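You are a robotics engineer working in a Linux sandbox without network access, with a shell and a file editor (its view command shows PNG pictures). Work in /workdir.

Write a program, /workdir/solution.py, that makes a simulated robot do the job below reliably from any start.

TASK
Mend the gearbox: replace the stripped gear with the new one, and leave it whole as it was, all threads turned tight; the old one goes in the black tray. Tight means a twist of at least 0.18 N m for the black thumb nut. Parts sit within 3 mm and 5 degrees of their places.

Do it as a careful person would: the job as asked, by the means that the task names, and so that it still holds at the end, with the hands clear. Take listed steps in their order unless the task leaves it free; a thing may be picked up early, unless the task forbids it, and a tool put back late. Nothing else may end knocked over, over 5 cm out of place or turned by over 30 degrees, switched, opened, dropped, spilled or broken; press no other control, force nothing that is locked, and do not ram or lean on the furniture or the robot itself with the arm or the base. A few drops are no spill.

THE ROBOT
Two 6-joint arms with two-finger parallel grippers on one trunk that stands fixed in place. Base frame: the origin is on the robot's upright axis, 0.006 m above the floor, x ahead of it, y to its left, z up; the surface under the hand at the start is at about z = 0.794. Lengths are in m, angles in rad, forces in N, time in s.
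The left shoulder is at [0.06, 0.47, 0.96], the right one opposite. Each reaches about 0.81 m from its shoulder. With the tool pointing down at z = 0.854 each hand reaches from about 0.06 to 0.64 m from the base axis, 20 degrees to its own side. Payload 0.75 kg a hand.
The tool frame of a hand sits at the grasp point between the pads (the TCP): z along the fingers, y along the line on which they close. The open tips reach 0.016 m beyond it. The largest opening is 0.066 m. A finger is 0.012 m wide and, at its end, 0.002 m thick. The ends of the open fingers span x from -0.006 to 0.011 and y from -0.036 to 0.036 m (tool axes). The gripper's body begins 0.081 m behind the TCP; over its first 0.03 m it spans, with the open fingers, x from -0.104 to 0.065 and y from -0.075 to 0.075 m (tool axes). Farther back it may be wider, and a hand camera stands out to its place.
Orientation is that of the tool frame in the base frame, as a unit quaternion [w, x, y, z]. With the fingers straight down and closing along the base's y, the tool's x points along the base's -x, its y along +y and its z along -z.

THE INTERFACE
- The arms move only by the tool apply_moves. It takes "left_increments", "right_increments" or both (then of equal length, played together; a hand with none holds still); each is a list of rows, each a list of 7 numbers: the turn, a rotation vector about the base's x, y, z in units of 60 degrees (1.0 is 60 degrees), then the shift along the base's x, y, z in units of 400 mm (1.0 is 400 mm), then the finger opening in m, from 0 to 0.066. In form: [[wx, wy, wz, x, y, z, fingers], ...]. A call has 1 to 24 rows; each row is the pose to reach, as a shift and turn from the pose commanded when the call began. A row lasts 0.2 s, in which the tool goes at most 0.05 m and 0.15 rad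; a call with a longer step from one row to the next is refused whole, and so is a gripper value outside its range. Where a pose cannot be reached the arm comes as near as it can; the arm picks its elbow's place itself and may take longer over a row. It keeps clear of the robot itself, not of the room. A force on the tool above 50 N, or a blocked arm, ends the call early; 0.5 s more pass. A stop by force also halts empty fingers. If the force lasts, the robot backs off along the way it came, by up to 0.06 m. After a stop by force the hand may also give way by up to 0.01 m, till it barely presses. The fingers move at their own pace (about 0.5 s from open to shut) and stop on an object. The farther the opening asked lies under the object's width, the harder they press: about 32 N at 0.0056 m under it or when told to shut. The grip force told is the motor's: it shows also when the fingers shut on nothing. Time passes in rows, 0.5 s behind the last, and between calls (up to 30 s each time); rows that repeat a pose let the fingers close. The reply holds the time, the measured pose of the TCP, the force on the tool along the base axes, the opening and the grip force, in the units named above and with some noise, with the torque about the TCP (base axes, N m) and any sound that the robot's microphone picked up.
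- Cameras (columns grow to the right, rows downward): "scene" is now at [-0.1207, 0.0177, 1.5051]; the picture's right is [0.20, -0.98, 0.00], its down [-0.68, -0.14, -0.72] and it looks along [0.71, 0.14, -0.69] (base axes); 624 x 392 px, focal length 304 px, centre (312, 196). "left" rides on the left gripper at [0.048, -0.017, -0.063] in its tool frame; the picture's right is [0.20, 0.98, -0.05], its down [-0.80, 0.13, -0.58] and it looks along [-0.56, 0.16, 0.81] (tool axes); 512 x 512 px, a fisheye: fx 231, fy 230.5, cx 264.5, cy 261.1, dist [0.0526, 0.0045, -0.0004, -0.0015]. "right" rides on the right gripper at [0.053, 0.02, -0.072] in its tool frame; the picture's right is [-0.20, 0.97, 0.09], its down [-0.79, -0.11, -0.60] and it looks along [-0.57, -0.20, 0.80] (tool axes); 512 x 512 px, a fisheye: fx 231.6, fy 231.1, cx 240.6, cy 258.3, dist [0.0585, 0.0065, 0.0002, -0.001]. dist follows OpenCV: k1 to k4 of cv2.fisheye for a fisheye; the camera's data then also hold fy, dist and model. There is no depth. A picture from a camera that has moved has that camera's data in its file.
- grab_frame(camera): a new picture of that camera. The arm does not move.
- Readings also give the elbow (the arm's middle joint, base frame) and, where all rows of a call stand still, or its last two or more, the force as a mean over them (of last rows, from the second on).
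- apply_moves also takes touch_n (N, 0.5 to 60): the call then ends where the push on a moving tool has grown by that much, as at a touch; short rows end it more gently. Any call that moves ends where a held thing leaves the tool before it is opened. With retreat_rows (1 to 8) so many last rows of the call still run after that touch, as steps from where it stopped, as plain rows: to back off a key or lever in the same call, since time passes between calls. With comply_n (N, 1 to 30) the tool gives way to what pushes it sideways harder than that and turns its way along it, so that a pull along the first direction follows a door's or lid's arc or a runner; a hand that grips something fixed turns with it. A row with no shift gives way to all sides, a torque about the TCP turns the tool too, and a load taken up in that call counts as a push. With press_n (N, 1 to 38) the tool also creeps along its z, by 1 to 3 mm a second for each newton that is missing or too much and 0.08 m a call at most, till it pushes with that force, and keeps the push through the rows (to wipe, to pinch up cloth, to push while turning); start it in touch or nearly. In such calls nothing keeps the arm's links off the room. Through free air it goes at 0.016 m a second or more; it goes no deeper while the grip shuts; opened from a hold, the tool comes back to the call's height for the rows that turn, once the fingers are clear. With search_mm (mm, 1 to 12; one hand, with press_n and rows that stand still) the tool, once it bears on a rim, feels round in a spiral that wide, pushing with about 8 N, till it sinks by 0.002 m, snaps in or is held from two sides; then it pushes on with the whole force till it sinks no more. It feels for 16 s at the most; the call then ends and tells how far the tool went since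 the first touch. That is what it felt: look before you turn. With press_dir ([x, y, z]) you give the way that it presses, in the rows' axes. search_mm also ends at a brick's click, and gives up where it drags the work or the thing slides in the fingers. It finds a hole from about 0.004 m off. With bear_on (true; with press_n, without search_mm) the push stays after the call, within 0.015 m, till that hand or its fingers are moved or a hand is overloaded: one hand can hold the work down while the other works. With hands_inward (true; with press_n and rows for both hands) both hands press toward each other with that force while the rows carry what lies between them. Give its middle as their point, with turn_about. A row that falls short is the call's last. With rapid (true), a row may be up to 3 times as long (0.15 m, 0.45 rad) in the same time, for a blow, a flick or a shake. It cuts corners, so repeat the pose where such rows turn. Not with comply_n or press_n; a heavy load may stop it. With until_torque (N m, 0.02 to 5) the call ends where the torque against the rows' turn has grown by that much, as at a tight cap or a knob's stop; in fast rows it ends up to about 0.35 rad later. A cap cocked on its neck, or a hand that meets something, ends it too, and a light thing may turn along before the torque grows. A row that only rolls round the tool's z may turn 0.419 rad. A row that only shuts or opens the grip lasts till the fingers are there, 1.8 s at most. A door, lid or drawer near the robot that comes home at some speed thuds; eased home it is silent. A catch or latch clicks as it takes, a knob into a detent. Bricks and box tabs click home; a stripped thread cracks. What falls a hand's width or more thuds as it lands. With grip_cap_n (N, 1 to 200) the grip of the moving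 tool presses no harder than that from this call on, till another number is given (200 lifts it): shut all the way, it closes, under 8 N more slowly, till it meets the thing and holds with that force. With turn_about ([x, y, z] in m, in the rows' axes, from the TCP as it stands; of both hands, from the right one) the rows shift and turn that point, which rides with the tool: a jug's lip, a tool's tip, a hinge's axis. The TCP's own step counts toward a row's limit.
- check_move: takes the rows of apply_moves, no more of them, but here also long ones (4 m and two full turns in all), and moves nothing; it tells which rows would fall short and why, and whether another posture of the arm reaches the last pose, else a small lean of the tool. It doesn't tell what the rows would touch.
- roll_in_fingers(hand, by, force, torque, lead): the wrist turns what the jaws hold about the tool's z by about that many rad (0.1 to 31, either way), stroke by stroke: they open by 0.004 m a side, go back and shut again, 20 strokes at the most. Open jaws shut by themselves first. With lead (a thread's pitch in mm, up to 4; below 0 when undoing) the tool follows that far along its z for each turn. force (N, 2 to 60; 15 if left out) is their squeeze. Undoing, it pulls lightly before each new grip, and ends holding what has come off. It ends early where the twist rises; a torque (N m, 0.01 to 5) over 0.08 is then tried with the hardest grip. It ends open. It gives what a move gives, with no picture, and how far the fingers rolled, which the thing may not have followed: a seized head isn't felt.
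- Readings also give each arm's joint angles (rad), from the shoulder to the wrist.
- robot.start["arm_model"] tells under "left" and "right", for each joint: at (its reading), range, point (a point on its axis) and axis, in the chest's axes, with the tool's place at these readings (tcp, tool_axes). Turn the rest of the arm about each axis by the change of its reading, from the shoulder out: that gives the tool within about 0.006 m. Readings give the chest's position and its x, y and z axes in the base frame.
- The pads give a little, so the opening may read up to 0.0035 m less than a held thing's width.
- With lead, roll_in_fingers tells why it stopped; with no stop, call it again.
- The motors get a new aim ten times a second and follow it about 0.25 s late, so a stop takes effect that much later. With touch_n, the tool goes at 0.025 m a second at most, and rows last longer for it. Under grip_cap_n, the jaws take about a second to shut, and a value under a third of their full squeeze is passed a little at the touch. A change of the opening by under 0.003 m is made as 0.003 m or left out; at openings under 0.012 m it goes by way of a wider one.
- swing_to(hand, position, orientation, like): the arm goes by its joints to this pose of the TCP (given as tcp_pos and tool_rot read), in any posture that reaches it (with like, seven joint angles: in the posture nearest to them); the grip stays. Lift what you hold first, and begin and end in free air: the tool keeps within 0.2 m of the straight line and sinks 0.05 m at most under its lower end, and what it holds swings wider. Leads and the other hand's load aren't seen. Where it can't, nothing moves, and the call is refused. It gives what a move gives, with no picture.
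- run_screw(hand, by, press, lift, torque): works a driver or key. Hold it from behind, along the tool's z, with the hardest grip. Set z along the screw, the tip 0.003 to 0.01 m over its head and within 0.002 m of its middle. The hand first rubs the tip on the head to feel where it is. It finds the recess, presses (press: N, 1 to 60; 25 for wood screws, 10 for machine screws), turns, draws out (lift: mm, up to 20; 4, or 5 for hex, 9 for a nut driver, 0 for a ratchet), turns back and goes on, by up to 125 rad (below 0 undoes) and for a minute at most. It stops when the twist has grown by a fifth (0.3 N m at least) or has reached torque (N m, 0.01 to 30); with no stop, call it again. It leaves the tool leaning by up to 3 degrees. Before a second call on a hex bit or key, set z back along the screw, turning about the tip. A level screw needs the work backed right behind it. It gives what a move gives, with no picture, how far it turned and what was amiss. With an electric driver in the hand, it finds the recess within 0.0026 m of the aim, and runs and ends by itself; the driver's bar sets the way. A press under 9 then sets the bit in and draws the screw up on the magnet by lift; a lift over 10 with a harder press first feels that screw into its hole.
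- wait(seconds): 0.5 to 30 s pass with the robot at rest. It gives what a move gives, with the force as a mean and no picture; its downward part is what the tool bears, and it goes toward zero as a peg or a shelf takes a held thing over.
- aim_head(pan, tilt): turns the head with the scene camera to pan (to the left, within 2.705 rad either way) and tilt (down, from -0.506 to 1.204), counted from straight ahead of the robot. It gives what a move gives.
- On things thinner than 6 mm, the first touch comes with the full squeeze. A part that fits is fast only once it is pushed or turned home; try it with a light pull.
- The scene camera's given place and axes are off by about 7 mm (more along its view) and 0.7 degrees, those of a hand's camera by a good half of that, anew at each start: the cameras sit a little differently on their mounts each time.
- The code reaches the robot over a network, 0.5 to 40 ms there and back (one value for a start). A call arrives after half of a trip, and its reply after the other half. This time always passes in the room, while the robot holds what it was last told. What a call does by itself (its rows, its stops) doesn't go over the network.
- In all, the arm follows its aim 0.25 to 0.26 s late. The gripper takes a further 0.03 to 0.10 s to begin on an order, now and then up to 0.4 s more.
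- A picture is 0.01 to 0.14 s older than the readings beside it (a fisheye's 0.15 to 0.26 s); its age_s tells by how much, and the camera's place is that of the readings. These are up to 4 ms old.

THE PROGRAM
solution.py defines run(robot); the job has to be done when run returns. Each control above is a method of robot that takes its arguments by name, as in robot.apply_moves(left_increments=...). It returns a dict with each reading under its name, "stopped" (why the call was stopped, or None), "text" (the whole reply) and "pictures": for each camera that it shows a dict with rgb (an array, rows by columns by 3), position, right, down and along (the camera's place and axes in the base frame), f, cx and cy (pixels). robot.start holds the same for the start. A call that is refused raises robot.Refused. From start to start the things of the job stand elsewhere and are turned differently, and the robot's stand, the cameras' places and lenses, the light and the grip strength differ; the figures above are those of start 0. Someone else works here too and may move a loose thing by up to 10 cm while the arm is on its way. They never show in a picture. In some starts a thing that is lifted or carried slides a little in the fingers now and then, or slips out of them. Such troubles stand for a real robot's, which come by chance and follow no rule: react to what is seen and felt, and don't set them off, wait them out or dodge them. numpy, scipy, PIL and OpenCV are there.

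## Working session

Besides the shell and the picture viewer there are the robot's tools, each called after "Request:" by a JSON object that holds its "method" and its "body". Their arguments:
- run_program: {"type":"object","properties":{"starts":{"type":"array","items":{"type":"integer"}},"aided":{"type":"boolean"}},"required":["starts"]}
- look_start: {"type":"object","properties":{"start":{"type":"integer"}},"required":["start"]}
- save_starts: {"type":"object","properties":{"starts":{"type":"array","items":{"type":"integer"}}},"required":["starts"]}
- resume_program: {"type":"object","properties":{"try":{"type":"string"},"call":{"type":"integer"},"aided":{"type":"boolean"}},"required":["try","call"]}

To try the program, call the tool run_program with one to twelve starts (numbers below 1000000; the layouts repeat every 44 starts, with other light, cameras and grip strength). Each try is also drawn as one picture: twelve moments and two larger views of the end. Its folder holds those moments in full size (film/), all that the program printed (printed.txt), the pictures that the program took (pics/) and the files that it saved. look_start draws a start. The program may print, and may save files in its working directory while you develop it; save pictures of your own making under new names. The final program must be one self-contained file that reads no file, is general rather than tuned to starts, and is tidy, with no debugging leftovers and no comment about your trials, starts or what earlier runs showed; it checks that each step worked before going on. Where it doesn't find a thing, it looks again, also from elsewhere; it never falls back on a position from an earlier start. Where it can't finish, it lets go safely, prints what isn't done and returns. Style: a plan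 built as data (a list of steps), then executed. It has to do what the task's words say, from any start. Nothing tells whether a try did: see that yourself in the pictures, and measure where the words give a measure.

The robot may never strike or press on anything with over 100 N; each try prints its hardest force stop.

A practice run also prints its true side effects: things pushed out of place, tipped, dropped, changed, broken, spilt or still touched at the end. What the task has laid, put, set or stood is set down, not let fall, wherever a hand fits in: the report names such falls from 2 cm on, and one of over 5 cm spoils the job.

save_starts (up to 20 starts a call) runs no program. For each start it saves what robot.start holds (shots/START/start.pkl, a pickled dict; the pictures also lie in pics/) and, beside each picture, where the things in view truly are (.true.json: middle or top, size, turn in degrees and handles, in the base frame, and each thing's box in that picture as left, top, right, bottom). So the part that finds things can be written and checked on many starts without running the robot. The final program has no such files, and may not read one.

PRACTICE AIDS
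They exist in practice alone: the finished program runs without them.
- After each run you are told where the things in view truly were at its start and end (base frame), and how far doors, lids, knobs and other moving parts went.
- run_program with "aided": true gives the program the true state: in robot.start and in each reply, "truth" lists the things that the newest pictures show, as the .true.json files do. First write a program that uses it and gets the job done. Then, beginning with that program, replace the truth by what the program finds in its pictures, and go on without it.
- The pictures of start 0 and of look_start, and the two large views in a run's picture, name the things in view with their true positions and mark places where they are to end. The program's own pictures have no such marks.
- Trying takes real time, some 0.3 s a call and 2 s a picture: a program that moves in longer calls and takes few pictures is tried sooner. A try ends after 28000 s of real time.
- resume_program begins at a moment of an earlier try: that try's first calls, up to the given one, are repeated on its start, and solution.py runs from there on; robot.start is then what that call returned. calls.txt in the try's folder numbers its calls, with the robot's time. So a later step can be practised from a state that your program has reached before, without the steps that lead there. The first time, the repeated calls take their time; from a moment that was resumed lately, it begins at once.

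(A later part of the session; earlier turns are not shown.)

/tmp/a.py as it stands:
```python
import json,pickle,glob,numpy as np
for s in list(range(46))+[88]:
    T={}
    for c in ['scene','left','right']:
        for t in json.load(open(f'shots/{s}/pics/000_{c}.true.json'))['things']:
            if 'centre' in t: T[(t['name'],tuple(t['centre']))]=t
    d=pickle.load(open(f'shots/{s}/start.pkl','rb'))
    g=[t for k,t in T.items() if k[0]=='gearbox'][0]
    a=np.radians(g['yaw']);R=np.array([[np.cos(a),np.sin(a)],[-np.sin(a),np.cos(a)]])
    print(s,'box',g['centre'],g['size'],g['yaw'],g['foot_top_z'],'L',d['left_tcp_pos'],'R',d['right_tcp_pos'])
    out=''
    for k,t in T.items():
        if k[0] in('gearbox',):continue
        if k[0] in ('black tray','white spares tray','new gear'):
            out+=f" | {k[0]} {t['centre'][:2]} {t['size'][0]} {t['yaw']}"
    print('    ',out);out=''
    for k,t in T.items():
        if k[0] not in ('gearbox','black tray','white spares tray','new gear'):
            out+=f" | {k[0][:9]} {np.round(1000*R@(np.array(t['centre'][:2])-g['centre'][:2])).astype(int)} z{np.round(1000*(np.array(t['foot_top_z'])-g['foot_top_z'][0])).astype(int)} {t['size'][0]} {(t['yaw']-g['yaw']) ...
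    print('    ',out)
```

```bash
cd /workdir && sed -i "s/z{np.round(1000\*(np.array(t\['foot_top_z'\])-g\['foot_top_z'\]\[0\])).astype(int)}/z{np.round(1000*(np.array(t.get('foot_top_z',[t['centre'][2]]))-g['foot_top_z'][0])).astype(int)}/; s/{t\['size'\]\[0\]} {(t\['yaw'\]-g\['yaw'\])%360:.0f}/{t.get('size',[0])[0]} {(t.get('yaw',0)-g['yaw'])%360:.0f}/" /tmp/a.py && python3 /tmp/a.py; cat shots/1/pics/000_scene.true.json
```

```text
0 box [0.46, 0.079, 0.824] [0.179, 0.084, 0.059] -105.0 [0.794, 0.853] L [0.3136, 0.1663, 1.061] R [0.3442, -0.0831, 1.0336]
      | new gear [0.475, -0.113] 0.038 -91.0 | white spares tray [0.464, -0.129] 0.099 -96.0 | black tray [0.426, 0.271] 0.097 -84.0
      | blue gear [-38   6] z[14 32] 0.038 0 | orange pu [55 -9] z[35 46] 0.093 0 | red gearb [0 0] z[47 52] 0.151 0 | black thu [-64 -18] z[52 66] 0.025 0 | black thu [59 19] z[52 66] 0.025 194 | stripped  [-10   7] z[21 39] 0.038 0
1 box [0.405, 0.046, 0.828] [0.187, 0.087, 0.062] -90.0 [0.797, 0.859] L [0.3121, 0.1671, 1.0454] R [0.2777, -0.0835, 1.0679]
      | new gear [0.331, 0.193] 0.04 -148.0 | white spares tray [0.35, 0.213] 0.097 -71.0 | black tray [0.343, -0.149] 0.1 -81.0
      | blue gear [-40   6] z[15 34] 0.04 0 | orange pu [57 -9] z[37 48] 0.097 0 | red gearb [0 0] z[49 55] 0.158 0 | black thu [-67 -20] z[56 70] 0.026 152 | black thu [62 21] z[56 70] 0.026 4 | stripped  [-11   7] z[22 41] 0.04 0 | gearbox l [-458  -46] z[  0 266] 0.42 3 | charge cu [-157  263] z[35] 0 90 | yellow pa [-317  205] z[ 3 12] 0.016 165 | balance c [-157  282] z[ 3 31] 0.059 1
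2 box [0.317, -0.002, 0.827] [0.171, 0.08, 0.057] -82.0 [0.799, 0.855] L [0.3155, 0.1623, 1.0398] R [0.3425, -0.0889, 1.0411]
      | new gear [0.37, 0.223] 0.037 74.0 | black tray [0.435, -0.103] 0.1 50.0 | white spares tray [0.385, 0.2] 0.094 -90.0
      | blue gear [-36   6] z[13 30] 0.037 0 | green gea [17  6] z[27 44] 0.037 0 | orange pu [53 -9] z[33 44] 0.088 0 | red gearb [0 0] z[45 49] 0.145 0 | black thu [-61 -18] z[50 63] 0.024 131 | black thu [57 18] z[51 64] 0.024 244 | stripped  [-9  5] z[20 37] 0.037 0 | dart maga [154 294] z[ 3 24] 0.084 346 | charge cu [-137  365] z[35] 0 82 | gearbox l [-529  122] z[  0 265] 0.42 355 | upper fee [170 354] z[21] 0 82
3 box [0.476, 0.132, 0.838] [0.172, 0.08, 0.057] -62.0 [0.81, 0.867] L [0.3301, 0.2572, 1.0636] R [0.2894, -0.0254, 1.0519]
      | new gear [0.511, -0.1] 0.037 13.0 | black tray [0.496, 0.321] 0.094 -93.0 | white spares tray [0.499, -0.085] 0.092 -106.0
      | orange pu [53 -9] z[34 44] 0.089 0 | red gearb [0 0] z[45 50] 0.146 0 | black thu [-61 -17] z[50 63] 0.024 73 | black thu [57 18] z[50 63] 0.024 108 | stripped  [-9  6] z[20 37] 0.037 0 | gearbox l [-446  207] z[  0 265] 0.42 332
4 box [0.33, 0.029, 0.823] [0.171, 0.08, 0.056] -78.0 [0.795, 0.852] L [0.2976, 0.1924, 1.0968] R [0.2778, -0.0832, 1.0883]
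      | new gear [0.4, 0.247] 0.037 -50.0 | white spares tray [0.387, 0.252] 0.098 -78.0 | black tray [0.455, -0.104] 0.099 170.0
      | blue gear [-37   6] z[13 31] 0.037 0 | green gea [17  6] z[27 44] 0.037 0 | orange pu [52 -9] z[33 44] 0.088 0 | red gearb [0 0] z[45 49] 0.144 0 | black thu [-61 -19] z[51 64] 0.024 253 | black thu [57 18] z[51 64] 0.024 217 | stripped  [-10   5] z[20 37] 0.037 0 | gearbox l [-491  108] z[  0 266] 0.42 351 | charge cu [-114  335] z[35] 0 78 | dart maga [175 254] z[ 3 24] 0.086 344
5 box [0.495, 0.148, 0.831] [0.189, 0.088, 0.063] -107.0 [0.799, 0.862] L [0.3347, 0.2519, 1.1053] R [0.2879, -0.0324, 1.0607]
      | new gear [0.528, 0.288] 0.041 53.0 | white spares tray [0.515, 0.31] 0.099 -93.0 | black tray [0.551, -0.029] 0.096 171.0
      | blue gear [-39   6] z[15 34] 0.041 0 | orange pu [ 59 -10] z[37 49] 0.098 0 | red gearb [0 0] z[50 55] 0.16 0 | black thu [-67 -20] z[56 71] 0.026 358 | black thu [64 20] z[56 71] 0.026 297 | stripped  [-10   6] z[23 41] 0.041 0 | gearbox l [-429 -104] z[  0 266] 0.42 12
6 box [0.41, 0.192, 0.836] [0.195, 0.091, 0.064] -102.0 [0.804, 0.868] L [0.3799, 0.3977, 1.078] R [0.3539, -0.0223, 1.0219]
      | new gear [0.421, 0.355] 0.042 140.0 | black tray [0.409, -0.051] 0.1 -76.0 | white spares tray [0.424, 0.366] 0.096 -84.0
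      | blue gear [-41   6] z[15 35] 0.042 0 | green gea [20  6] z[30 50] 0.042 0 | orange pu [ 61 -11] z[38 50] 0.101 0 | red gearb [0 0] z[51 56] 0.165 0 | black thu [-69 -21] z[56 71] 0.027 0 | black thu [65 20] z[58 73] 0.027 225 | stripped  [-10   6] z[23 42] 0.042 0 | gearbox l [-442 -138] z[  0 265] 0.42 16 | yellow pa [-355  156] z[ 3 12] 0.016 176 | charge cu [-208  243] z[35] 0 102 | dart maga [ 86 299] z[ 3 23] 0.083 10
7 box [0.459, 0.083, 0.83] [0.166, 0.078, 0.055] -75.0 [0.803, 0.858] L [0.3133, 0.165, 1.0808] R [0.2859, -0.0491, 1.0681]
      | new gear [0.553, 0.281] 0.036 89.0 | black tray [0.525, -0.14] 0.1 -102.0 | white spares tray [0.544, 0.281] 0.1 -97.0
      | green gea [17  6] z[26 42] 0.036 0 | orange pu [52 -9] z[32 42] 0.086 0 | red gearb [0 0] z[43 48] 0.141 0 | black thu [-59 -17] z[48 61] 0.023 158 | black thu [57 18] z[49 62] 0.023 199 | stripped  [-9  5] z[19 36] 0.036 0
8 box [0.332, -0.083, 0.832] [0.171, 0.08, 0.056] -81.0 [0.804, 0.86] L [0.3498, 0.0552, 1.0176] R [0.2847, -0.2111, 1.129]
      | new gear [0.382, 0.144] 0.037 167.0 | white spares tray [0.371, 0.145] 0.096 -86.0 | black tray [0.458, -0.198] 0.098 173.0
      | blue gear [-36   7] z[13 30] 0.037 0 | green gea [17  5] z[26 43] 0.037 0 | orange pu [52 -9] z[33 43] 0.088 0 | red gearb [0 0] z[44 49] 0.144 0 | black thu [-61 -17] z[50 63] 0.024 346 | black thu [57 18] z[49 62] 0.024 0 | stripped  [-10   7] z[20 37] 0.037 0 | charge cu [-92 370] z[35] 0 81 | yellow pa [-263  360] z[ 2 11] 0.016 149 | balance c [-87 388] z[ 3 31] 0.059 345 | gearbox l [-507  150] z[  0 265] 0.42 345
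9 box [0.354, 0.109, 0.825] [0.169, 0.079, 0.056] -118.0 [0.797, 0.853] L [0.3246, 0.2645, 1.1045] R [0.2899, -0.0046, 1.0506]
      | new gear [0.36, 0.3] 0.036 163.0 | black tray [0.317, -0.054] 0.1 -95.0 | white spares tray [0.375, 0.286] 0.094 -95.0
      | blue gear [-35   5] z[13 30] 0.036 0 | green gea [16  5] z[26 43] 0.036 0 | orange pu [53 -9] z[33 43] 0.087 0 | red gearb [0 0] z[44 49] 0.143 0 | black thu [-60 -19] z[50 63] 0.024 223 | black thu [56 18] z[49 62] 0.024 190 | stripped  [-10   5] z[20 36] 0.036 0 | dart maga [ 16 313] z[ 3 24] 0.087 21 | charge cu [-262  201] z[35] 0 118 | yellow pa [-389   88] z[ 3 11] 0.016 188 | gearbox l [-478 -242] z[  0 265] 0.42 28
10 box [0.431, -0.034, 0.825] [0.166, 0.078, 0.055] -148.0 [0.798, 0.853] L [0.3348, 0.1158, 1.0128] R [0.3139, -0.1643, 1.0599]
      | new gear [0.456, 0.2] 0.036 109.0 | white spares tray [0.46, 0.181] 0.095 -111.0 | black tray [0.419, -0.279] 0.097 -110.0
      | blue gear [-35   6] z[13 29] 0.036 0 | green gea [17  6] z[26 42] 0.036 0 | orange pu [51 -8] z[32 42] 0.086 0 | red gearb [0 0] z[43 48] 0.14 0 | black thu [-59 -17] z[48 61] 0.023 166 | black thu [56 18] z[48 61] 0.023 168 | stripped  [-9  6] z[19 36] 0.036 0 | gearbox l [-297 -412] z[  0 265] 0.42 50 | charge cu [-308   60] z[35] 0 148 | yellow pa [-371  -98] z[ 3 11] 0.016 213 | dart maga [-107  282] z[ 3 24] 0.088 47
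11 box [0.425, 0.081, 0.825] [0.175, 0.082, 0.058] -99.0 [0.796, 0.854] L [0.3337, 0.2533, 1.1117] R [0.2867, -0.0426, 1.0506]
      | new gear [0.43, -0.14] 0.038 -85.0 | white spares tray [0.415, -0.153] 0.093 -91.0 | black tray [0.346, 0.288] 0.097 -83.0
      | green gea [17  6] z[28 45] 0.038 0 | orange pu [53 -9] z[34 45] 0.09 0 | red gearb [0 0] z[46 51] 0.148 0 | black thu [-63 -19] z[51 65] 0.024 248 | black thu [58 18] z[53 66] 0.024 268 | stripped  [-10   6] z[21 38] 0.038 0 | charge cu [-197  212] z[35] 0 99 | yellow pa [-347  132] z[ 3 12] 0.016 173 | dart maga [100 252] z[ 3 25] 0.087 7
12 box [0.473, 0.083, 0.822] [0.193, 0.09, 0.064] -49.0 [0.79, 0.854] L [0.3601, 0.2131, 1.0615] R [0.3392, -0.1026, 1.0297]
      | new gear [0.498, -0.103] 0.041 156.0 | black tray [0.402, 0.301] 0.098 -89.0 | white spares tray [0.514, -0.097] 0.095 -90.0
      | blue gear [-41   6] z[15 35] 0.041 0 | green gea [19  6] z[30 50] 0.041 0 | orange pu [ 60 -11] z[38 50] 0.099 0 | red gearb [0 0] z[51 56] 0.163 0 | black thu [-68 -20] z[58 73] 0.027 194 | black thu [65 19] z[57 72] 0.027 240 | stripped  [-10   6] z[23 42] 0.041 0 | gearbox l [-428  288] z[  0 266] 0.42 323
13 box [0.417, -0.116, 0.828] [0.173, 0.081, 0.057] -50.0 [0.799, 0.857] L [0.3456, 0.0778, 1.0147] R [0.317, -0.2735, 1.0914]
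      | new gear [0.416, -0.296] 0.037 33.0 | black tray [0.485, 0.108] 0.094 -98.0 | white spares tray [0.398, -0.315] 0.092 -98.0
      | blue gear [-37   5] z[14 31] 0.037 0 | green gea [17  5] z[27 45] 0.037 0 | orange pu [ 53 -10] z[34 45] 0.09 0 | red gearb [0 0] z[46 50] 0.146 0 | black thu [-62 -19] z[50 64] 0.024 0 | black thu [57 18] z[51 65] 0.024 321 | stripped  [-10   6] z[21 38] 0.037 0 | gearbox l [-365  404] z[  0 266] 0.42 310 | charge cu [ 97 352] z[35] 0 50
14 box [0.374, -0.009, 0.825] [0.193, 0.09, 0.064] -109.0 [0.793, 0.857] L [0.3324, 0.1233, 1.0097] R [0.2655, -0.1174, 1.0925]
      | new gear [0.371, 0.201] 0.041 55.0 | white spares tray [0.37, 0.183] 0.098 -70.0 | black tray [0.402, -0.181] 0.099 -79.0
      | blue gear [-41   6] z[15 34] 0.041 0 | green gea [19  7] z[30 49] 0.041 0 | orange pu [ 60 -10] z[38 49] 0.1 0 | red gearb [0 0] z[51 56] 0.163 0 | black thu [-69 -21] z[56 71] 0.027 188 | black thu [64 20] z[57 72] 0.027 350 | stripped  [-11   7] z[23 42] 0.041 0 | charge cu [-233  225] z[35] 0 109 | yellow pa [-375  132] z[ 3 12] 0.016 179 | gearbox l [-479 -168] z[  0 266] 0.42 22 | balance c [-238  244] z[ 3 31] 0.059 15
15 box [0.359, 0.032, 0.832] [0.19, 0.089, 0.063] -69.0 [0.8, 0.863] L [0.2998, 0.1898, 1.126] R [0.2815, -0.0695, 1.0804]
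      | new gear [0.34, 0.235] 0.041 -127.0 | black tray [0.352, -0.181] 0.099 -122.0 | white spares tray [0.331, 0.257] 0.093 -100.0
      | blue gear [-40   7] z[15 34] 0.041 0 | green gea [20  6] z[30 49] 0.041 0 | orange pu [ 59 -10] z[37 49] 0.098 0 | red gearb [0 0] z[50 55] 0.161 0 | black thu [-67 -19] z[57 71] 0.026 116 | black thu [64 21] z[56 71] 0.026 335 | stripped  [-10   6] z[22 42] 0.041 0 | gearbox l [-464  224] z[  0 266] 0.42 335 | dart maga [259 194] z[ 3 26] 0.094 330
16 box [0.428, 0.103, 0.828] [0.194, 0.09, 0.064] -67.0 [0.796, 0.86] L [0.348, 0.2326, 1.0383] R [0.2871, -0.0394, 1.0694]
      | new gear [0.365, 0.303] 0.042 139.0 | white spares tray [0.374, 0.301] 0.094 -111.0 | black tray [0.407, -0.102] 0.097 -120.0
      | blue gear [-41   6] z[15 34] 0.042 0 | green gea [20  7] z[30 49] 0.042 0 | orange pu [ 60 -10] z[37 49] 0.1 0 | red gearb [0 0] z[50 56] 0.164 0 | black thu [-69 -21] z[56 71] 0.027 0 | black thu [65 21] z[56 71] 0.027 118 | stripped  [-10   7] z[22 42] 0.042 0 | charge cu [-26 329] z[35] 0 67 | gearbox l [-476  202] z[  0 265] 0.42 333 | yellow pa [-195  357] z[ 3 11] 0.016 136 | balance c [-18 347] z[ 3 31] 0.059 332
17 box [0.396, 0.167, 0.831] [0.169, 0.079, 0.056] -116.0 [0.804, 0.859] L [0.389, 0.3538, 1.1036] R [0.3541, -0.0204, 1.0192]
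      | new gear [0.462, 0.318] 0.036 -36.0 | black tray [0.394, -0.008] 0.095 -85.0 | white spares tray [0.441, 0.337] 0.098 -89.0
      | blue gear [-36   6] z[13 30] 0.036 0 | green gea [16  6] z[26 43] 0.036 0 | orange pu [52 -8] z[32 43] 0.087 0 | red gearb [0 0] z[44 48] 0.142 0 | black thu [-60 -18] z[48 61] 0.023 0 | black thu [56 18] z[49 62] 0.023 135 | stripped  [-9  5] z[19 36] 0.036 0 | gearbox l [-434 -196] z[  0 265] 0.42 29 | dart maga [  7 351] z[ 3 25] 0.09 24 | yellow pa [-387  107] z[ 2 11] 0.016 190 | charge cu [-265  227] z[35] 0 116
18 box [0.389, 0.004, 0.831] [0.19, 0.089, 0.063] -98.0 [0.799, 0.862] L [0.3698, 0.195, 1.0164] R [0.3701, -0.1947, 1.0169]
      | new gear [0.375, 0.187] 0.041 -148.0 | white spares tray [0.373, 0.17] 0.093 -82.0 | black tray [0.423, -0.179] 0.094 -97.0
      | blue gear [-40   6] z[15 34] 0.041 0 | green gea [18  7] z[30 49] 0.041 0 | orange pu [ 58 -10] z[37 49] 0.098 0 | red gearb [0 0] z[50 55] 0.16 0 | black thu [-68 -20] z[55 70] 0.026 0 | black thu [63 20] z[55 70] 0.026 0 | stripped  [-11   7] z[23 42] 0.041 0 | gearbox l [-475  -90] z[  0 266] 0.42 7 | yellow pa [-336  199] z[ 3 12] 0.016 171 | dart maga [117 298] z[ 3 26] 0.091 5 | charge cu [-182  272] z[35] 0 98
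19 box [0.362, 0.044, 0.824] [0.173, 0.081, 0.057] -83.0 [0.796, 0.853] L [0.3201, 0.1515, 1.0125] R [0.3428, -0.0912, 1.0441]
      | new gear [0.363, 0.231] 0.037 -98.0 | white spares tray [0.364, 0.217] 0.097 -90.0 | black tray [0.357, -0.145] 0.094 -128.0
      | blue gear [-37   6] z[13 30] 0.037 0 | green gea [17  5] z[27 44] 0.037 0 | orange pu [ 53 -10] z[33 44] 0.089 0 | red gearb [0 0] z[45 50] 0.146 0 | black thu [-62 -19] z[51 65] 0.024 312 | black thu [58 17] z[50 63] 0.024 0 | stripped  [-9  5] z[20 37] 0.037 0 | dart maga [211 236] z[ 3 25] 0.092 346 | charge cu [-79 307] z[35] 0 83 | gearbox l [-469   74] z[  0 265] 0.42 354 | yellow pa [-249  288] z[ 3 11] 0.016 152
20 box [0.416, -0.011, 0.835] [0.184, 0.086, 0.061] -122.0 [0.805, 0.865] L [0.3342, 0.1182, 1.0211] R [0.3296, -0.1291, 1.021]
      | new gear [0.461, 0.185] 0.039 71.0 | white spares tray [0.438, 0.192] 0.099 -95.0 | black tray [0.447, -0.233] 0.093 -115.0
      | blue gear [-39   5] z[14 32] 0.039 0 | green gea [19  6] z[28 47] 0.039 0 | orange pu [57 -9] z[35 47] 0.095 0 | red gearb [0 0] z[48 53] 0.155 0 | black thu [-65 -21] z[54 68] 0.025 27 | black thu [61 19] z[53 67] 0.025 0 | stripped  [-10   6] z[21 40] 0.039 0 | dart maga [ 10 331] z[ 3 26] 0.095 22 | charge cu [-266  218] z[35] 0 122 | gearbox l [-481 -230] z[  0 265] 0.42 30
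21 box [0.374, 0.091, 0.82] [0.175, 0.082, 0.058] -106.0 [0.791, 0.849] L [0.302, 0.1861, 1.0956] R [0.3515, -0.0429, 1.0056]
      | new gear [0.457, -0.097] 0.037 78.0 | white spares tray [0.459, -0.081] 0.099 -81.0 | black tray [0.41, 0.282] 0.095 -18.0
      | blue gear [-37   6] z[13 31] 0.037 0 | green gea [18  6] z[27 45] 0.037 0 | orange pu [54 -8] z[34 45] 0.09 0 | red gearb [0 0] z[46 50] 0.148 0 | black thu [-62 -19] z[52 66] 0.024 291 | black thu [58 19] z[51 64] 0.024 130 | stripped  [-9  6] z[20 38] 0.037 0 | dart maga [ 26 348] z[ 3 25] 0.091 13
22 box [0.44, 0.049, 0.825] [0.168, 0.078, 0.056] -83.0 [0.797, 0.853] L [0.3076, 0.1762, 1.0933] R [0.3392, -0.1008, 1.0128]
      | new gear [0.461, -0.141] 0.036 157.0 | white spares tray [0.458, -0.158] 0.095 -75.0 | black tray [0.387, 0.27] 0.099 -79.0
      | blue gear [-35   6] z[13 30] 0.036 0 | green gea [17  6] z[27 43] 0.036 0 | orange pu [51 -8] z[33 43] 0.087 0 | red gearb [0 0] z[44 49] 0.142 0 | black thu [-59 -17] z[49 62] 0.023 0 | black thu [56 18] z[50 63] 0.023 38 | stripped  [-9  6] z[20 37] 0.036 0 | dart maga [165 250] z[ 3 26] 0.092 347
23 box [0.397, 0.023, 0.839] [0.18, 0.084, 0.06] -84.0 [0.809, 0.868] L [0.3716, 0.192, 1.0256] R [0.3363, -0.1108, 1.0248]
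      | new gear [0.365, 0.211] 0.039 7.0 | white spares tray [0.372, 0.203] 0.097 -106.0 | black tray [0.441, -0.152] 0.097 -96.0
      | blue gear [-38   6] z[14 32] 0.039 0 | green gea [18  6] z[28 46] 0.039 0 | orange pu [ 55 -10] z[35 46] 0.093 0 | red gearb [0 0] z[47 52] 0.152 0 | black thu [-64 -18] z[53 67] 0.025 327 | black thu [60 19] z[54 68] 0.025 294 | stripped  [-10   6] z[21 39] 0.039 0 | gearbox l [-499   86] z[  0 265] 0.42 349 | yellow pa [-259  310] z[ 3 11] 0.016 153 | charge cu [-90 332] z[35] 0 84 | dart maga [202 266] z[ 3 25] 0.091 347
< truncated lines 73-81 >
...2 20] 0.008 82
27 box [0.419, 0.047, 0.827] [0.167, 0.078, 0.055] -48.0 [0.799, 0.854] L [0.3058, 0.1795, 1.0642] R [0.2729, -0.0977, 1.0783]
      | new gear [0.436, 0.218] 0.036 124.0 | white spares tray [0.443, 0.197] 0.094 -96.0 | black tray [0.435, -0.146] 0.1 -51.0
      | blue gear [-36   7] z[13 30] 0.036 0 | green gea [16  6] z[26 43] 0.036 0 | orange pu [51 -9] z[33 43] 0.086 0 | red gearb [0 0] z[44 49] 0.141 0 | black thu [-59 -17] z[49 62] 0.023 197 | black thu [55 18] z[48 61] 0.023 0 | stripped  [-10   6] z[20 36] 0.036 0 | gearbox l [-366  341] z[  0 266] 0.42 314
28 box [0.38, 0.018, 0.829] [0.182, 0.085, 0.06] -79.0 [0.799, 0.859] L [0.3271, 0.1365, 1.0161] R [0.3337, -0.1183, 1.0154]
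      | new gear [0.383, -0.171] 0.039 -102.0 | white spares tray [0.385, -0.149] 0.092 -84.0 | black tray [0.421, 0.193] 0.097 -3.0
      | blue gear [-38   5] z[14 32] 0.039 0 | green gea [18  6] z[28 46] 0.039 0 | orange pu [ 56 -11] z[35 46] 0.094 0 | red gearb [0 0] z[47 53] 0.153 0 | black thu [-65 -19] z[52 67] 0.025 0 | black thu [61 19] z[53 67] 0.025 257 | stripped  [-10   6] z[21 39] 0.039 0 | charge cu [-104  305] z[35] 0 79 | dart maga [189 243] z[ 3 23] 0.083 347 | yellow pa [-272  281] z[ 3 12] 0.016 154 | balance c [-100  324] z[ 3 31] 0.059 350
29 box [0.42, 0.119, 0.819] [0.175, 0.082, 0.058] -84.0 [0.79, 0.848] L [0.3526, 0.3063, 1.0992] R [0.3538, -0.0188, 1.0055]
      | new gear [0.478, -0.05] 0.038 -54.0 | white spares tray [0.473, -0.041] 0.095 -85.0 | black tray [0.403, 0.296] 0.099 -63.0
      | blue gear [-38   6] z[14 32] 0.038 0 | green gea [18  6] z[28 45] 0.038 0 | orange pu [53 -9] z[34 45] 0.09 0 | red gearb [0 0] z[46 51] 0.148 0 | black thu [-62 -18] z[53 66] 0.024 298 | black thu [58 19] z[52 66] 0.024 173 | stripped  [-10   6] z[21 38] 0.038 0 | dart maga [158 292] z[ 3 27] 0.095 352 | gearbox l [-567   54] z[  0 266] 0.42 2
30 box [0.447, -0.014, 0.828] [0.18, 0.084, 0.059] -74.0 [0.798, 0.857] L [0.3354, 0.1159, 1.0151] R [0.3592, -0.2148, 1.0507]
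      | new gear [0.429, -0.217] 0.039 -25.0 | black tray [0.426, 0.17] 0.097 -122.0 | white spares tray [0.423, -0.2] 0.095 -116.0
      | blue gear [-39   7] z[14 32] 0.039 0 | green gea [17  6] z[28 46] 0.039 0 | orange pu [55 -9] z[35 46] 0.093 0 | red gearb [0 0] z[47 52] 0.152 0 | black thu [-64 -18] z[52 66] 0.025 0 | black thu [60 19] z[52 66] 0.025 0 | stripped  [-11   6] z[21 39] 0.039 0 | left flyw [426 135] z[48] 0 74 | dart maga [188 228] z[ 3 26] 0.093 337 | right fly [464 123] z[48] 0 74
31 box [0.317, -0.035, 0.824] [0.19, 0.089, 0.063] -95.0 [0.793, 0.855] L [0.3212, 0.1488, 1.0094] R [0.3736, -0.1878, 1.0104]
      | new gear [0.374, 0.166] 0.041 -58.0 | white spares tray [0.368, 0.184] 0.093 -76.0 | black tray [0.48, -0.169] 0.093 -53.0
      | blue gear [-40   8] z[14 33] 0.041 0 | green gea [19  7] z[29 48] 0.041 0 | orange pu [ 58 -10] z[37 48] 0.098 0 | red gearb [0 0] z[49 55] 0.16 0 | black thu [-68 -19] z[56 70] 0.026 14 | black thu [64 20] z[54 69] 0.026 0 | stripped  [-11   7] z[22 41] 0.041 0 | dart maga [126 343] z[ 3 25] 0.09 1 | gearbox l [-500  -26] z[  0 265] 0.42 7 | yellow pa [-332  269] z[ 3 11] 0.016 168 | charge cu [-174  333] z[35] 0 95
32 box [0.379, 0.018, 0.825] [0.187, 0.087, 0.062] -117.0 [0.794, 0.856] L [0.2651, 0.1188, 1.0855] R [0.3347, -0.1159, 1.011]
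      | new gear [0.4, -0.17] 0.04 133.0 | white spares tray [0.41, -0.182] 0.095 -85.0 | black tray [0.48, 0.255] 0.096 -120.0
      | blue gear [-39   7] z[14 33] 0.04 0 | green gea [19  6] z[29 48] 0.04 0 | orange pu [ 58 -10] z[36 48] 0.097 0 | red gearb [0 0] z[49 54] 0.158 0 | black thu [-66 -19] z[55 69] 0.026 351 | black thu [63 20] z[55 70] 0.026 176 | stripped  [-10   6] z[22 40] 0.04 0 | dart maga [ 24 343] z[ 3 26] 0.093 16 | left flyw [267 418] z[48] 0 117
33 box [0.472, 0.184, 0.839] [0.183, 0.085, 0.06] -52.0 [0.808, 0.869] L [0.3772, 0.4295, 1.0915] R [0.2896, 0.011, 1.0234]
      | new gear [0.447, 0.366] 0.039 101.0 | black tray [0.476, 0.012] 0.098 -86.0 | white spares tray [0.435, 0.363] 0.098 -74.0
      | green gea [18  6] z[29 47] 0.039 0 | orange pu [57 -9] z[36 47] 0.094 0 | red gearb [0 0] z[48 53] 0.154 0 | black thu [-65 -19] z[55 69] 0.025 207 | black thu [61 20] z[54 68] 0.025 311 | stripped  [-10   7] z[22 40] 0.039 0 | gearbox l [-442  272] z[  0 266] 0.42 327 | yellow pa [-138  382] z[ 3 12] 0.016 127 | charge cu [ 23 328] z[35] 0 52
34 box [0.38, -0.067, 0.833] [0.193, 0.09, 0.064] -106.0 [0.801, 0.865] L [0.2822, 0.0681, 1.0443] R [0.3857, -0.2743, 1.0631]
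      | new gear [0.453, 0.102] 0.041 131.0 | black tray [0.421, -0.27] 0.096 -59.0 | white spares tray [0.449, 0.116] 0.096 -70.0
      | blue gear [-41   6] z[15 34] 0.041 0 | green gea [19  6] z[30 49] 0.041 0 | orange pu [ 59 -10] z[37 49] 0.1 0 | red gearb [0 0] z[50 56] 0.163 0 | black thu [-69 -21] z[56 71] 0.027 0 | black thu [65 21] z[56 71] 0.027 0 | stripped  [-11   6] z[22 42] 0.041 0 | left flyw [313 364] z[48] 0 106 | dart maga [ 59 333] z[ 3 25] 0.09 6 | rev butto [377 325] z[30] 0 106 | right fly [352 371] z[48] 0 106
35 box [0.343, 0.007, 0.824] [0.188, 0.088, 0.062] -117.0 [0.793, 0.855] L [0.3077, 0.176, 1.1004] R [0.316, -0.1593, 1.0826]
      | new gear [0.341, 0.168] 0.04 -140.0 | black tray [0.34, -0.169] 0.096 -87.0 | white spares tray [0.343, 0.19] 0.095 -98.0
      | blue gear [-40   6] z[14 33] 0.04 0 | green gea [18  6] z[29 48] 0.04 0 | orange pu [ 58 -10] z[36 48] 0.097 0 | red gearb [0 0] z[49 54] 0.159 0 | black thu [-67 -21] z[55 70] 0.026 234 | black thu [63 20] z[54 69] 0.026 0 | stripped  [-11   6] z[22 41] 0.04 0 | gearbox l [-451 -218] z[  0 265] 0.42 33 | dart maga [-21 344] z[ 3 25] 0.092 25
36 box [0.371, 0.052, 0.838] [0.181, 0.085, 0.06] -74.0 [0.808, 0.868] L [0.4201, 0.299, 1.0461] R [0.3473, -0.0676, 1.0236]
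      | new gear [0.412, 0.299] 0.039 9.0 | white spares tray [0.416, 0.281] 0.099 -83.0 | black tray [0.347, -0.185] 0.099 -82.0
      | blue gear [-39   7] z[14 32] 0.039 0 | green gea [18  6] z[28 46] 0.039 0 | orange pu [ 55 -10] z[35 46] 0.094 0 | red gearb [0 0] z[47 52] 0.153 0 | black thu [-65 -19] z[54 68] 0.025 213 | black thu [61 19] z[53 67] 0.025 125 | stripped  [-11   6] z[21 39] 0.039 0 | yellow pa [-224  337] z[ 3 12] 0.016 143 | charge cu [-54 328] z[35] 0 74 | gearbox l [-522  169] z[  0 265] 0.42 344 | yellow pa [-182  378] z[9] 0 74
37 box [0.374, 0.032, 0.823] [0.171, 0.08, 0.057] -111.0 [0.795, 0.851] L [0.3131, 0.1661, 1.0688] R [0.347, -0.0677, 1.0093]
      | new gear [0.381, 0.276] 0.037 78.0 | black tray [0.448, -0.151] 0.095 -65.0 | white spares tray [0.394, 0.251] 0.1 -91.0
      | blue gear [-36   5] z[13 30] 0.037 0 | green gea [17  6] z[26 43] 0.037 0 | orange pu [ 53 -10] z[33 43] 0.088 0 | red gearb [0 0] z[44 49] 0.144 0 | black thu [-61 -18] z[49 63] 0.024 158 | black thu [57 18] z[50 63] 0.024 309 | stripped  [-10   6] z[20 37] 0.037 0 | dart maga [ 37 350] z[ 3 23] 0.083 15 | upper fee [ 22 410] z[21] 0 111
38 box [0.371, 0.095, 0.834] [0.195, 0.091, 0.064] -105.0 [0.801, 0.866] L [0.4116, 0.2925, 1.0485] R [0.3431, -0.0887, 1.0184]
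      | new gear [0.416, -0.154] 0.042 42.0 | white spares tray [0.415, -0.145] 0.099 -90.0 | black tray [0.396, 0.271] 0.097 -104.0
      | blue gear [-41   7] z[15 35] 0.042 0 | green gea [20  6] z[31 50] 0.042 0 | orange pu [ 60 -11] z[38 50] 0.101 0 | red gearb [0 0] z[51 57] 0.165 0 | black thu [-69 -20] z[58 73] 0.027 325 | black thu [65 20] z[57 72] 0.027 0 | stripped  [-11   6] z[23 43] 0.042 0 | yellow pa [-360  142] z[ 3 12] 0.016 179 | gearbox l [-439 -151] z[  0 266] 0.42 14 | charge cu [-217  236] z[35] 0 105 | yellow pa [-350  199] z[9] 0 105
39 box [0.348, 0.006, 0.823] [0.189, 0.088, 0.063] -89.0 [0.792, 0.854] L [0.3154, 0.1609, 1.0305] R [0.2736, -0.0968, 1.0635]
      | new gear [0.354, 0.221] 0.041 -140.0 | white spares tray [0.345, 0.204] 0.1 -125.0 | black tray [0.384, -0.186] 0.095 -89.0
      | blue gear [-40   7] z[15 33] 0.041 0 | green gea [19  7] z[29 48] 0.041 0 | orange pu [ 59 -10] z[37 48] 0.098 0 | red gearb [0 0] z[49 55] 0.16 0 | black thu [-67 -20] z[56 71] 0.026 280 | black thu [63 20] z[54 69] 0.026 0 | stripped  [-11   7] z[22 41] 0.041 0 | gearbox l [-510   26] z[  0 265] 0.42 0 | charge cu [-139  333] z[35] 0 89 | yellow pa [-303  287] z[ 3 11] 0.016 161 | balance c [-138  352] z[ 3 31] 0.059 357
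40 box [0.45, 0.018, 0.83] [0.188, 0.088, 0.062] -120.0 [0.799, 0.861] L [0.3019, 0.186, 1.0773] R [0.3273, -0.1365, 1.0155]
      | new gear [0.533, 0.239] 0.04 27.0 | black tray [0.471, -0.16] 0.095 -93.0 | white spares tray [0.55, 0.239] 0.094 -96.0
      | blue gear [-39   6] z[14 33] 0.04 0 | orange pu [ 59 -10] z[36 48] 0.097 0 | red gearb [0 0] z[49 54] 0.159 0 | black thu [-66 -20] z[54 68] 0.026 0 | black thu [64 20] z[55 70] 0.026 54 | stripped  [-9  6] z[21 40] 0.04 0 | dart maga [ -7 306] z[ 2 24] 0.086 18
41 box [0.415, -0.051, 0.824] [0.17, 0.079, 0.056] -91.0 [0.796, 0.852] L [0.2827, 0.0665, 1.067] R [0.2968, -0.1932, 1.1161]
      | new gear [0.369, 0.164] 0.036 -116.0 | white spares tray [0.364, 0.183] 0.095 -54.0 | black tray [0.363, -0.214] 0.096 -128.0
      | blue gear [-35   5] z[13 30] 0.036 0 | green gea [17  5] z[26 43] 0.036 0 | orange pu [53 -9] z[33 43] 0.088 0 | red gearb [0 0] z[44 49] 0.143 0 | black thu [-60 -18] z[49 62] 0.024 165 | black thu [57 18] z[50 63] 0.024 66 | stripped  [-9  6] z[20 37] 0.036 0
42 box [0.409, 0.119, 0.825] [0.171, 0.08, 0.056] -57.0 [0.797, 0.853] L [0.4274, 0.3061, 1.0375] R [0.2845, -0.0567, 1.0624]
      | new gear [0.443, 0.293] 0.037 49.0 | white spares tray [0.467, 0.306] 0.1 -82.0 | black tray [0.55, -0.015] 0.097 -97.0
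      | blue gear [-36   5] z[13 30] 0.037 0 | green gea [17  6] z[26 43] 0.037 0 | orange pu [53 -9] z[33 43] 0.088 0 | red gearb [0 0] z[44 49] 0.144 0 | black thu [-61 -18] z[49 63] 0.024 264 | black thu [57 18] z[49 62] 0.024 104 | stripped  [-9  6] z[19 37] 0.037 0 | gearbox l [-376  302] z[ -1 265] 0.42 326 | charge cu [ 51 364] z[34] 0 57 | yellow pa [-112  419] z[ 2 11] 0.016 127 | balance c [ 62 380] z[ 2 30] 0.059 323
43 box [0.445, 0.12, 0.833] [0.19, 0.089, 0.063] -36.0 [0.802, 0.865] L [0.2999, 0.1889, 1.1094] R [0.2858, -0.0477, 1.0566]
      | new gear [0.404, 0.322] 0.041 -140.0 | black tray [0.438, -0.114] 0.093 -118.0 | white spares tray [0.417, 0.337] 0.098 -76.0
      | blue gear [-40   6] z[15 34] 0.041 0 | green gea [19  6] z[29 48] 0.041 0 | orange pu [ 58 -11] z[37 48] 0.098 0 | red gearb [0 0] z[49 55] 0.16 0 | black thu [-68 -21] z[55 69] 0.026 0 | black thu [63 20] z[55 69] 0.026 0 | stripped  [-11   6] z[22 41] 0.041 0
44 box [0.46, 0.079, 0.824] [0.179, 0.084, 0.059] -105.0 [0.794, 0.853] L [0.3553, 0.2216, 1.077] R [0.2812, -0.0714, 1.049]
      | new gear [0.475, -0.113] 0.038 -91.0 | black tray [0.426, 0.271] 0.097 -84.0 | white spares tray [0.464, -0.129] 0.099 -96.0
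      | blue gear [-38   6] z[14 32] 0.038 0 | green gea [18  6] z[28 46] 0.038 0 | orange pu [55 -9] z[35 46] 0.093 0 | red gearb [0 0] z[47 52] 0.151 0 | black thu [-64 -18] z[52 66] 0.025 0 | black thu [59 19] z[52 66] 0.025 194 | stripped  [-10   7] z[21 39] 0.038 0 | gearbox l [-487 -110] z[  0 265] 0.42 12
45 box [0.405, 0.047, 0.828] [0.187, 0.087, 0.062] -89.0 [0.797, 0.859] L [0.2991, 0.1898, 1.1307] R [0.2788, -0.0788, 1.0608]
      | new gear [0.331, 0.193] 0.04 -148.0 | black tray [0.344, -0.149] 0.1 -81.0 | white spares tray [0.35, 0.213] 0.097 -71.0
      | blue gear [-39   7] z[15 34] 0.04 0 | green gea [19  7] z[30 48] 0.04 0 | orange pu [ 58 -10] z[37 48] 0.097 0 | red gearb [0 0] z[49 55] 0.158 0 | black thu [-66 -19] z[56 70] 0.026 152 | black thu [63 20] z[56 70] 0.026 4 | stripped  [-10   6] z[22 41] 0.04 0 | gearbox l [-458  -39] z[  0 266] 0.42 2
88 box [0.46, 0.079, 0.824] [0.179, 0.084, 0.059] -105.0 [0.794, 0.853] L [0.3779, 0.2987, 1.0685] R [0.3442, -0.0828, 1.0094]
      | new gear [0.475, -0.113] 0.038 -91.0 | white spares tray [0.464, -0.129] 0.099 -96.0 | black tray [0.426, 0.271] 0.097 -84.0
      | blue gear [-38   6] z[14 32] 0.038 0 | green gea [18  6] z[28 46] 0.038 0 | orange pu [55 -9] z[35 46] 0.093 0 | red gearb [0 0] z[47 52] 0.151 0 | black thu [-64 -18] z[52 66] 0.025 0 | black thu [59 19] z[52 66] 0.025 194 | stripped  [-10   7] z[21 39] 0.038 0 | gearbox l [-487 -110] z[  0 265] 0.42 12
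{"time_s": 0.0, "things": [{"name": "gearbox", "centre": [0.405, 0.046, 0.828], "size": [0.187, 0.087, 0.062], "yaw": -90.0, "tilt": 0, "foot_top_z": [0.797, 0.859], "box": [259, 176, 316, 200]}, {"name": "blue gear", "centre": [0.411, 0.086, 0.821], "size": [0.04, 0.04, 0.019], "yaw": -90.0, "tilt": 0, "foot_top_z": [0.812, 0.831], "box": [270, 179, 281, 190]}, {"name": "new gear", "centre": [0.331, 0.193, 0.811], "size": [0.04, 0.04, 0.019], "yaw": -148.0, "tilt": 0, "foot_top_z": [0.801, 0.82], "box": [234, 201, 248, 213]}, {"name": "orange pusher rod", "centre": [0.396, -0.011, 0.84], "size": [0.097, 0.01, 0.011], "yaw": -90.0, "tilt": 0, "foot_top_z": [0.834, 0.845], "box": [289, 180, 319, 184]}, {"name": "red gearbox cover", "centre": [0.405, 0.046, 0.849], "size": [0.158, 0.06, 0.005], "yaw": -90.0, "tilt": 0, "foot_top_z": [0.846, 0.852], "box": [261, 171, 311, 188]}, {"name": "black thumb nut", "centre": [0.385, 0.113, 0.86], "size": [0.026, 0.026, 0.015], "yaw": 62.0, "tilt": 0, "foot_top_z": [0.853, 0.867], "box": [260, 178, 269, 186]}, {"name": "black thumb nut", "centre": [0.426, -0.016, 0.86], "size": [0.026, 0.026, 0.015], "yaw": -86.0, "tilt": 0, "foot_top_z": [0.853, 0.867], "box": [301, 167, 309, 175]}, {"name": "stripped gear", "centre": [0.412, 0.057, 0.829], "size": [0.04, 0.04, 0.019], "yaw": -90.0, "tilt": 0, "foot_top_z": [0.819, 0.838], "box": [278, 177, 287, 188]}, {"name": "black tray", "top": [0.343, -0.149, 0.801], "size": [0.092, 0.092], "yaw": -81.0}, {"name": "white spares tray", "centre": [0.35, 0.213, 0.802], "size": [0.097, 0.097, 0.009], "yaw": -71.0, "tilt": 0, "foot_top_z": [0.797, 0.807], "box": [218, 187, 254, 220]}, {"name": "black tray", "centre": [0.343, -0.149, 0.809], "size": [0.1, 0.1, 0.023], "yaw": -81.0, "tilt": 0, "foot_top_z":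 [0.797, 0.821], "box": [329, 184, 367, 216]}, {"name": "gearbox leaflet", "centre": [0.359, 0.504, 0.93], "size": [0.42, 0.193, 0.265], "yaw": -87.0, "tilt": 0, "foot_top_z": [0.797, 1.063], "box": [27, 123, 215, 237]}, {"name": "charge current dial", "centre": [0.668, 0.203, 0.832], "handles": [[0.668, 0.203, 0.833]], "moves": "turns", "axis": [0.0, 0.0, -1.0], "pivot": [0.668, 0.203, 0.829], "now": 183.4, "shut_open": [0.0, 250.0]}, {"name": "yellow pack main plug", "centre": [0.61, 0.363, 0.805], "size": [0.016, 0.008, 0.02], "yaw": 75.0, "tilt": 91, "foot_top_z": [0.8, 0.809]}, {"name": "balance charger", "centre": [0.687, 0.203, 0.814], "size": [0.059, 0.102, 0.028], "yaw": -89.0, "tilt": 0, "foot_top_z": [0.8, 0.828], "box": [249, 120, 257, 142]}]}
```

```bash
cd /workdir && mkdir -p dev && python3 -c "
from PIL import Image
W=Image.new('RGB',(624*3,392*3))
for i in range(9):
    W.paste(Image.open(f'shots/{i}/pics/000_scene.png'),(624*(i%3),392*(i//3)))
W.save('dev/m.png')
"
```

```text
(no output)
```

View /workdir/dev/m.png

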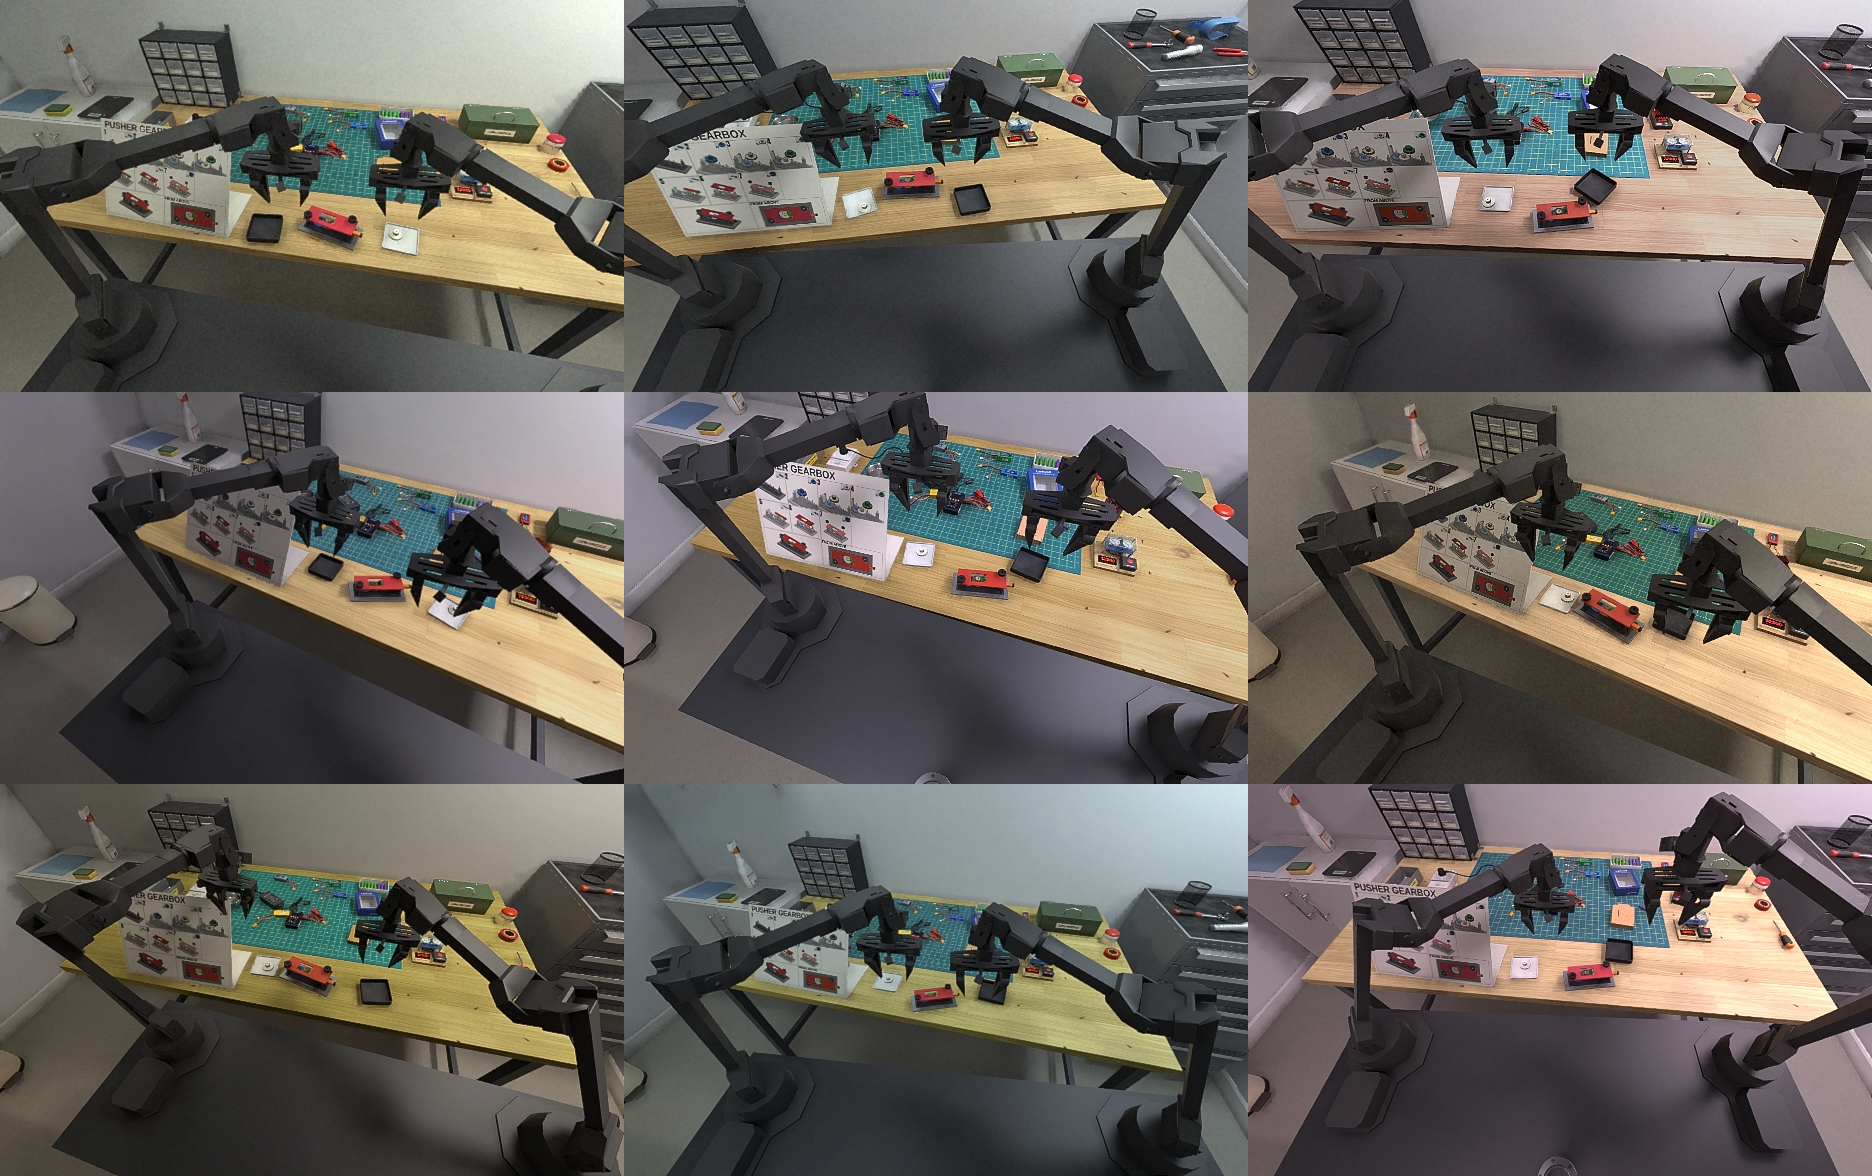

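```bash
cd /workdir && cat > solution.py <<'E'
import numpy as np, pickle
from scipy.spatial.transform import Rotation as Rot
def q2R(q): return Rot.from_quat([q[1],q[2],q[3],q[0]]).as_matrix()
DOWN=np.diag([-1.,1,-1])
def Rz(a): return Rot.from_rotvec([0,0,a]).as_matrix()
def Ry(a): return Rot.from_rotvec([0,a,0]).as_matrix()
def run(robot):
    S={h:[np.array(robot.start[h+'_tcp_pos']),q2R(robot.start[h+'_tool_rot']),0.066] for h in('left','right')}
    log=[]
    def go(h,p,R,g=None):
        p0,R0,g0=S[h]; g=g0 if g is None else g
        d=np.array(p)-p0; w=Rot.from_matrix(R@R0.T).as_rotvec()
        n=int(max(np.linalg.norm(d)/0.03,np.linalg.norm(w)/0.12))+1
        rows=[[*(w*k/n/np.radians(60)),*(d*k/n/0.4),g] for k in list(range(1,n+1))+[n,n]]
        r=robot.apply_moves(**{h+'_increments':[[float(x) for x in q] for q in rows]})
        S[h]=[np.array(p),R,g]
        print(h,p,r['text'],list(r['pictures']),r.keys())
        return r
    def pic(c):
        r=robot.grab_frame(camera=c); log.append(r); print(r['text'],r.keys())
    print([m for m in dir(robot) if not m.startswith('_')])
    print(robot.start['truth'])
    go('left',[0.2,0.3,1.1],DOWN)
    go('left',[0.22,0.45,1.0],Ry(-0.5)@DOWN)
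    pic('left'); pic('scene')
    go('right',[0.39,0.046,0.95],DOWN)
    pic('right')
    go('right',[0.40,0.046,0.90],DOWN)
    pic('right')
    go('right',[0.37,0.046,0.90],DOWN)
    pic('right')
    go('right',[0.37,0.046,0.90],DOWN,0.03)
    pic('right')
    go('right',[0.37,0.046,0.90],DOWN,0.0)
    pic('right')
    go('right',[0.40,0.046,0.90],Rz(1.57)@DOWN,0.066)
    pic('right')
    go('right',[0.36,0.046,0.86],Ry(-0.5)@DOWN,0.066)
    pic('right')
    pickle.dump(log,open('log.pkl','wb'))
E
```

```text
(no output)
```

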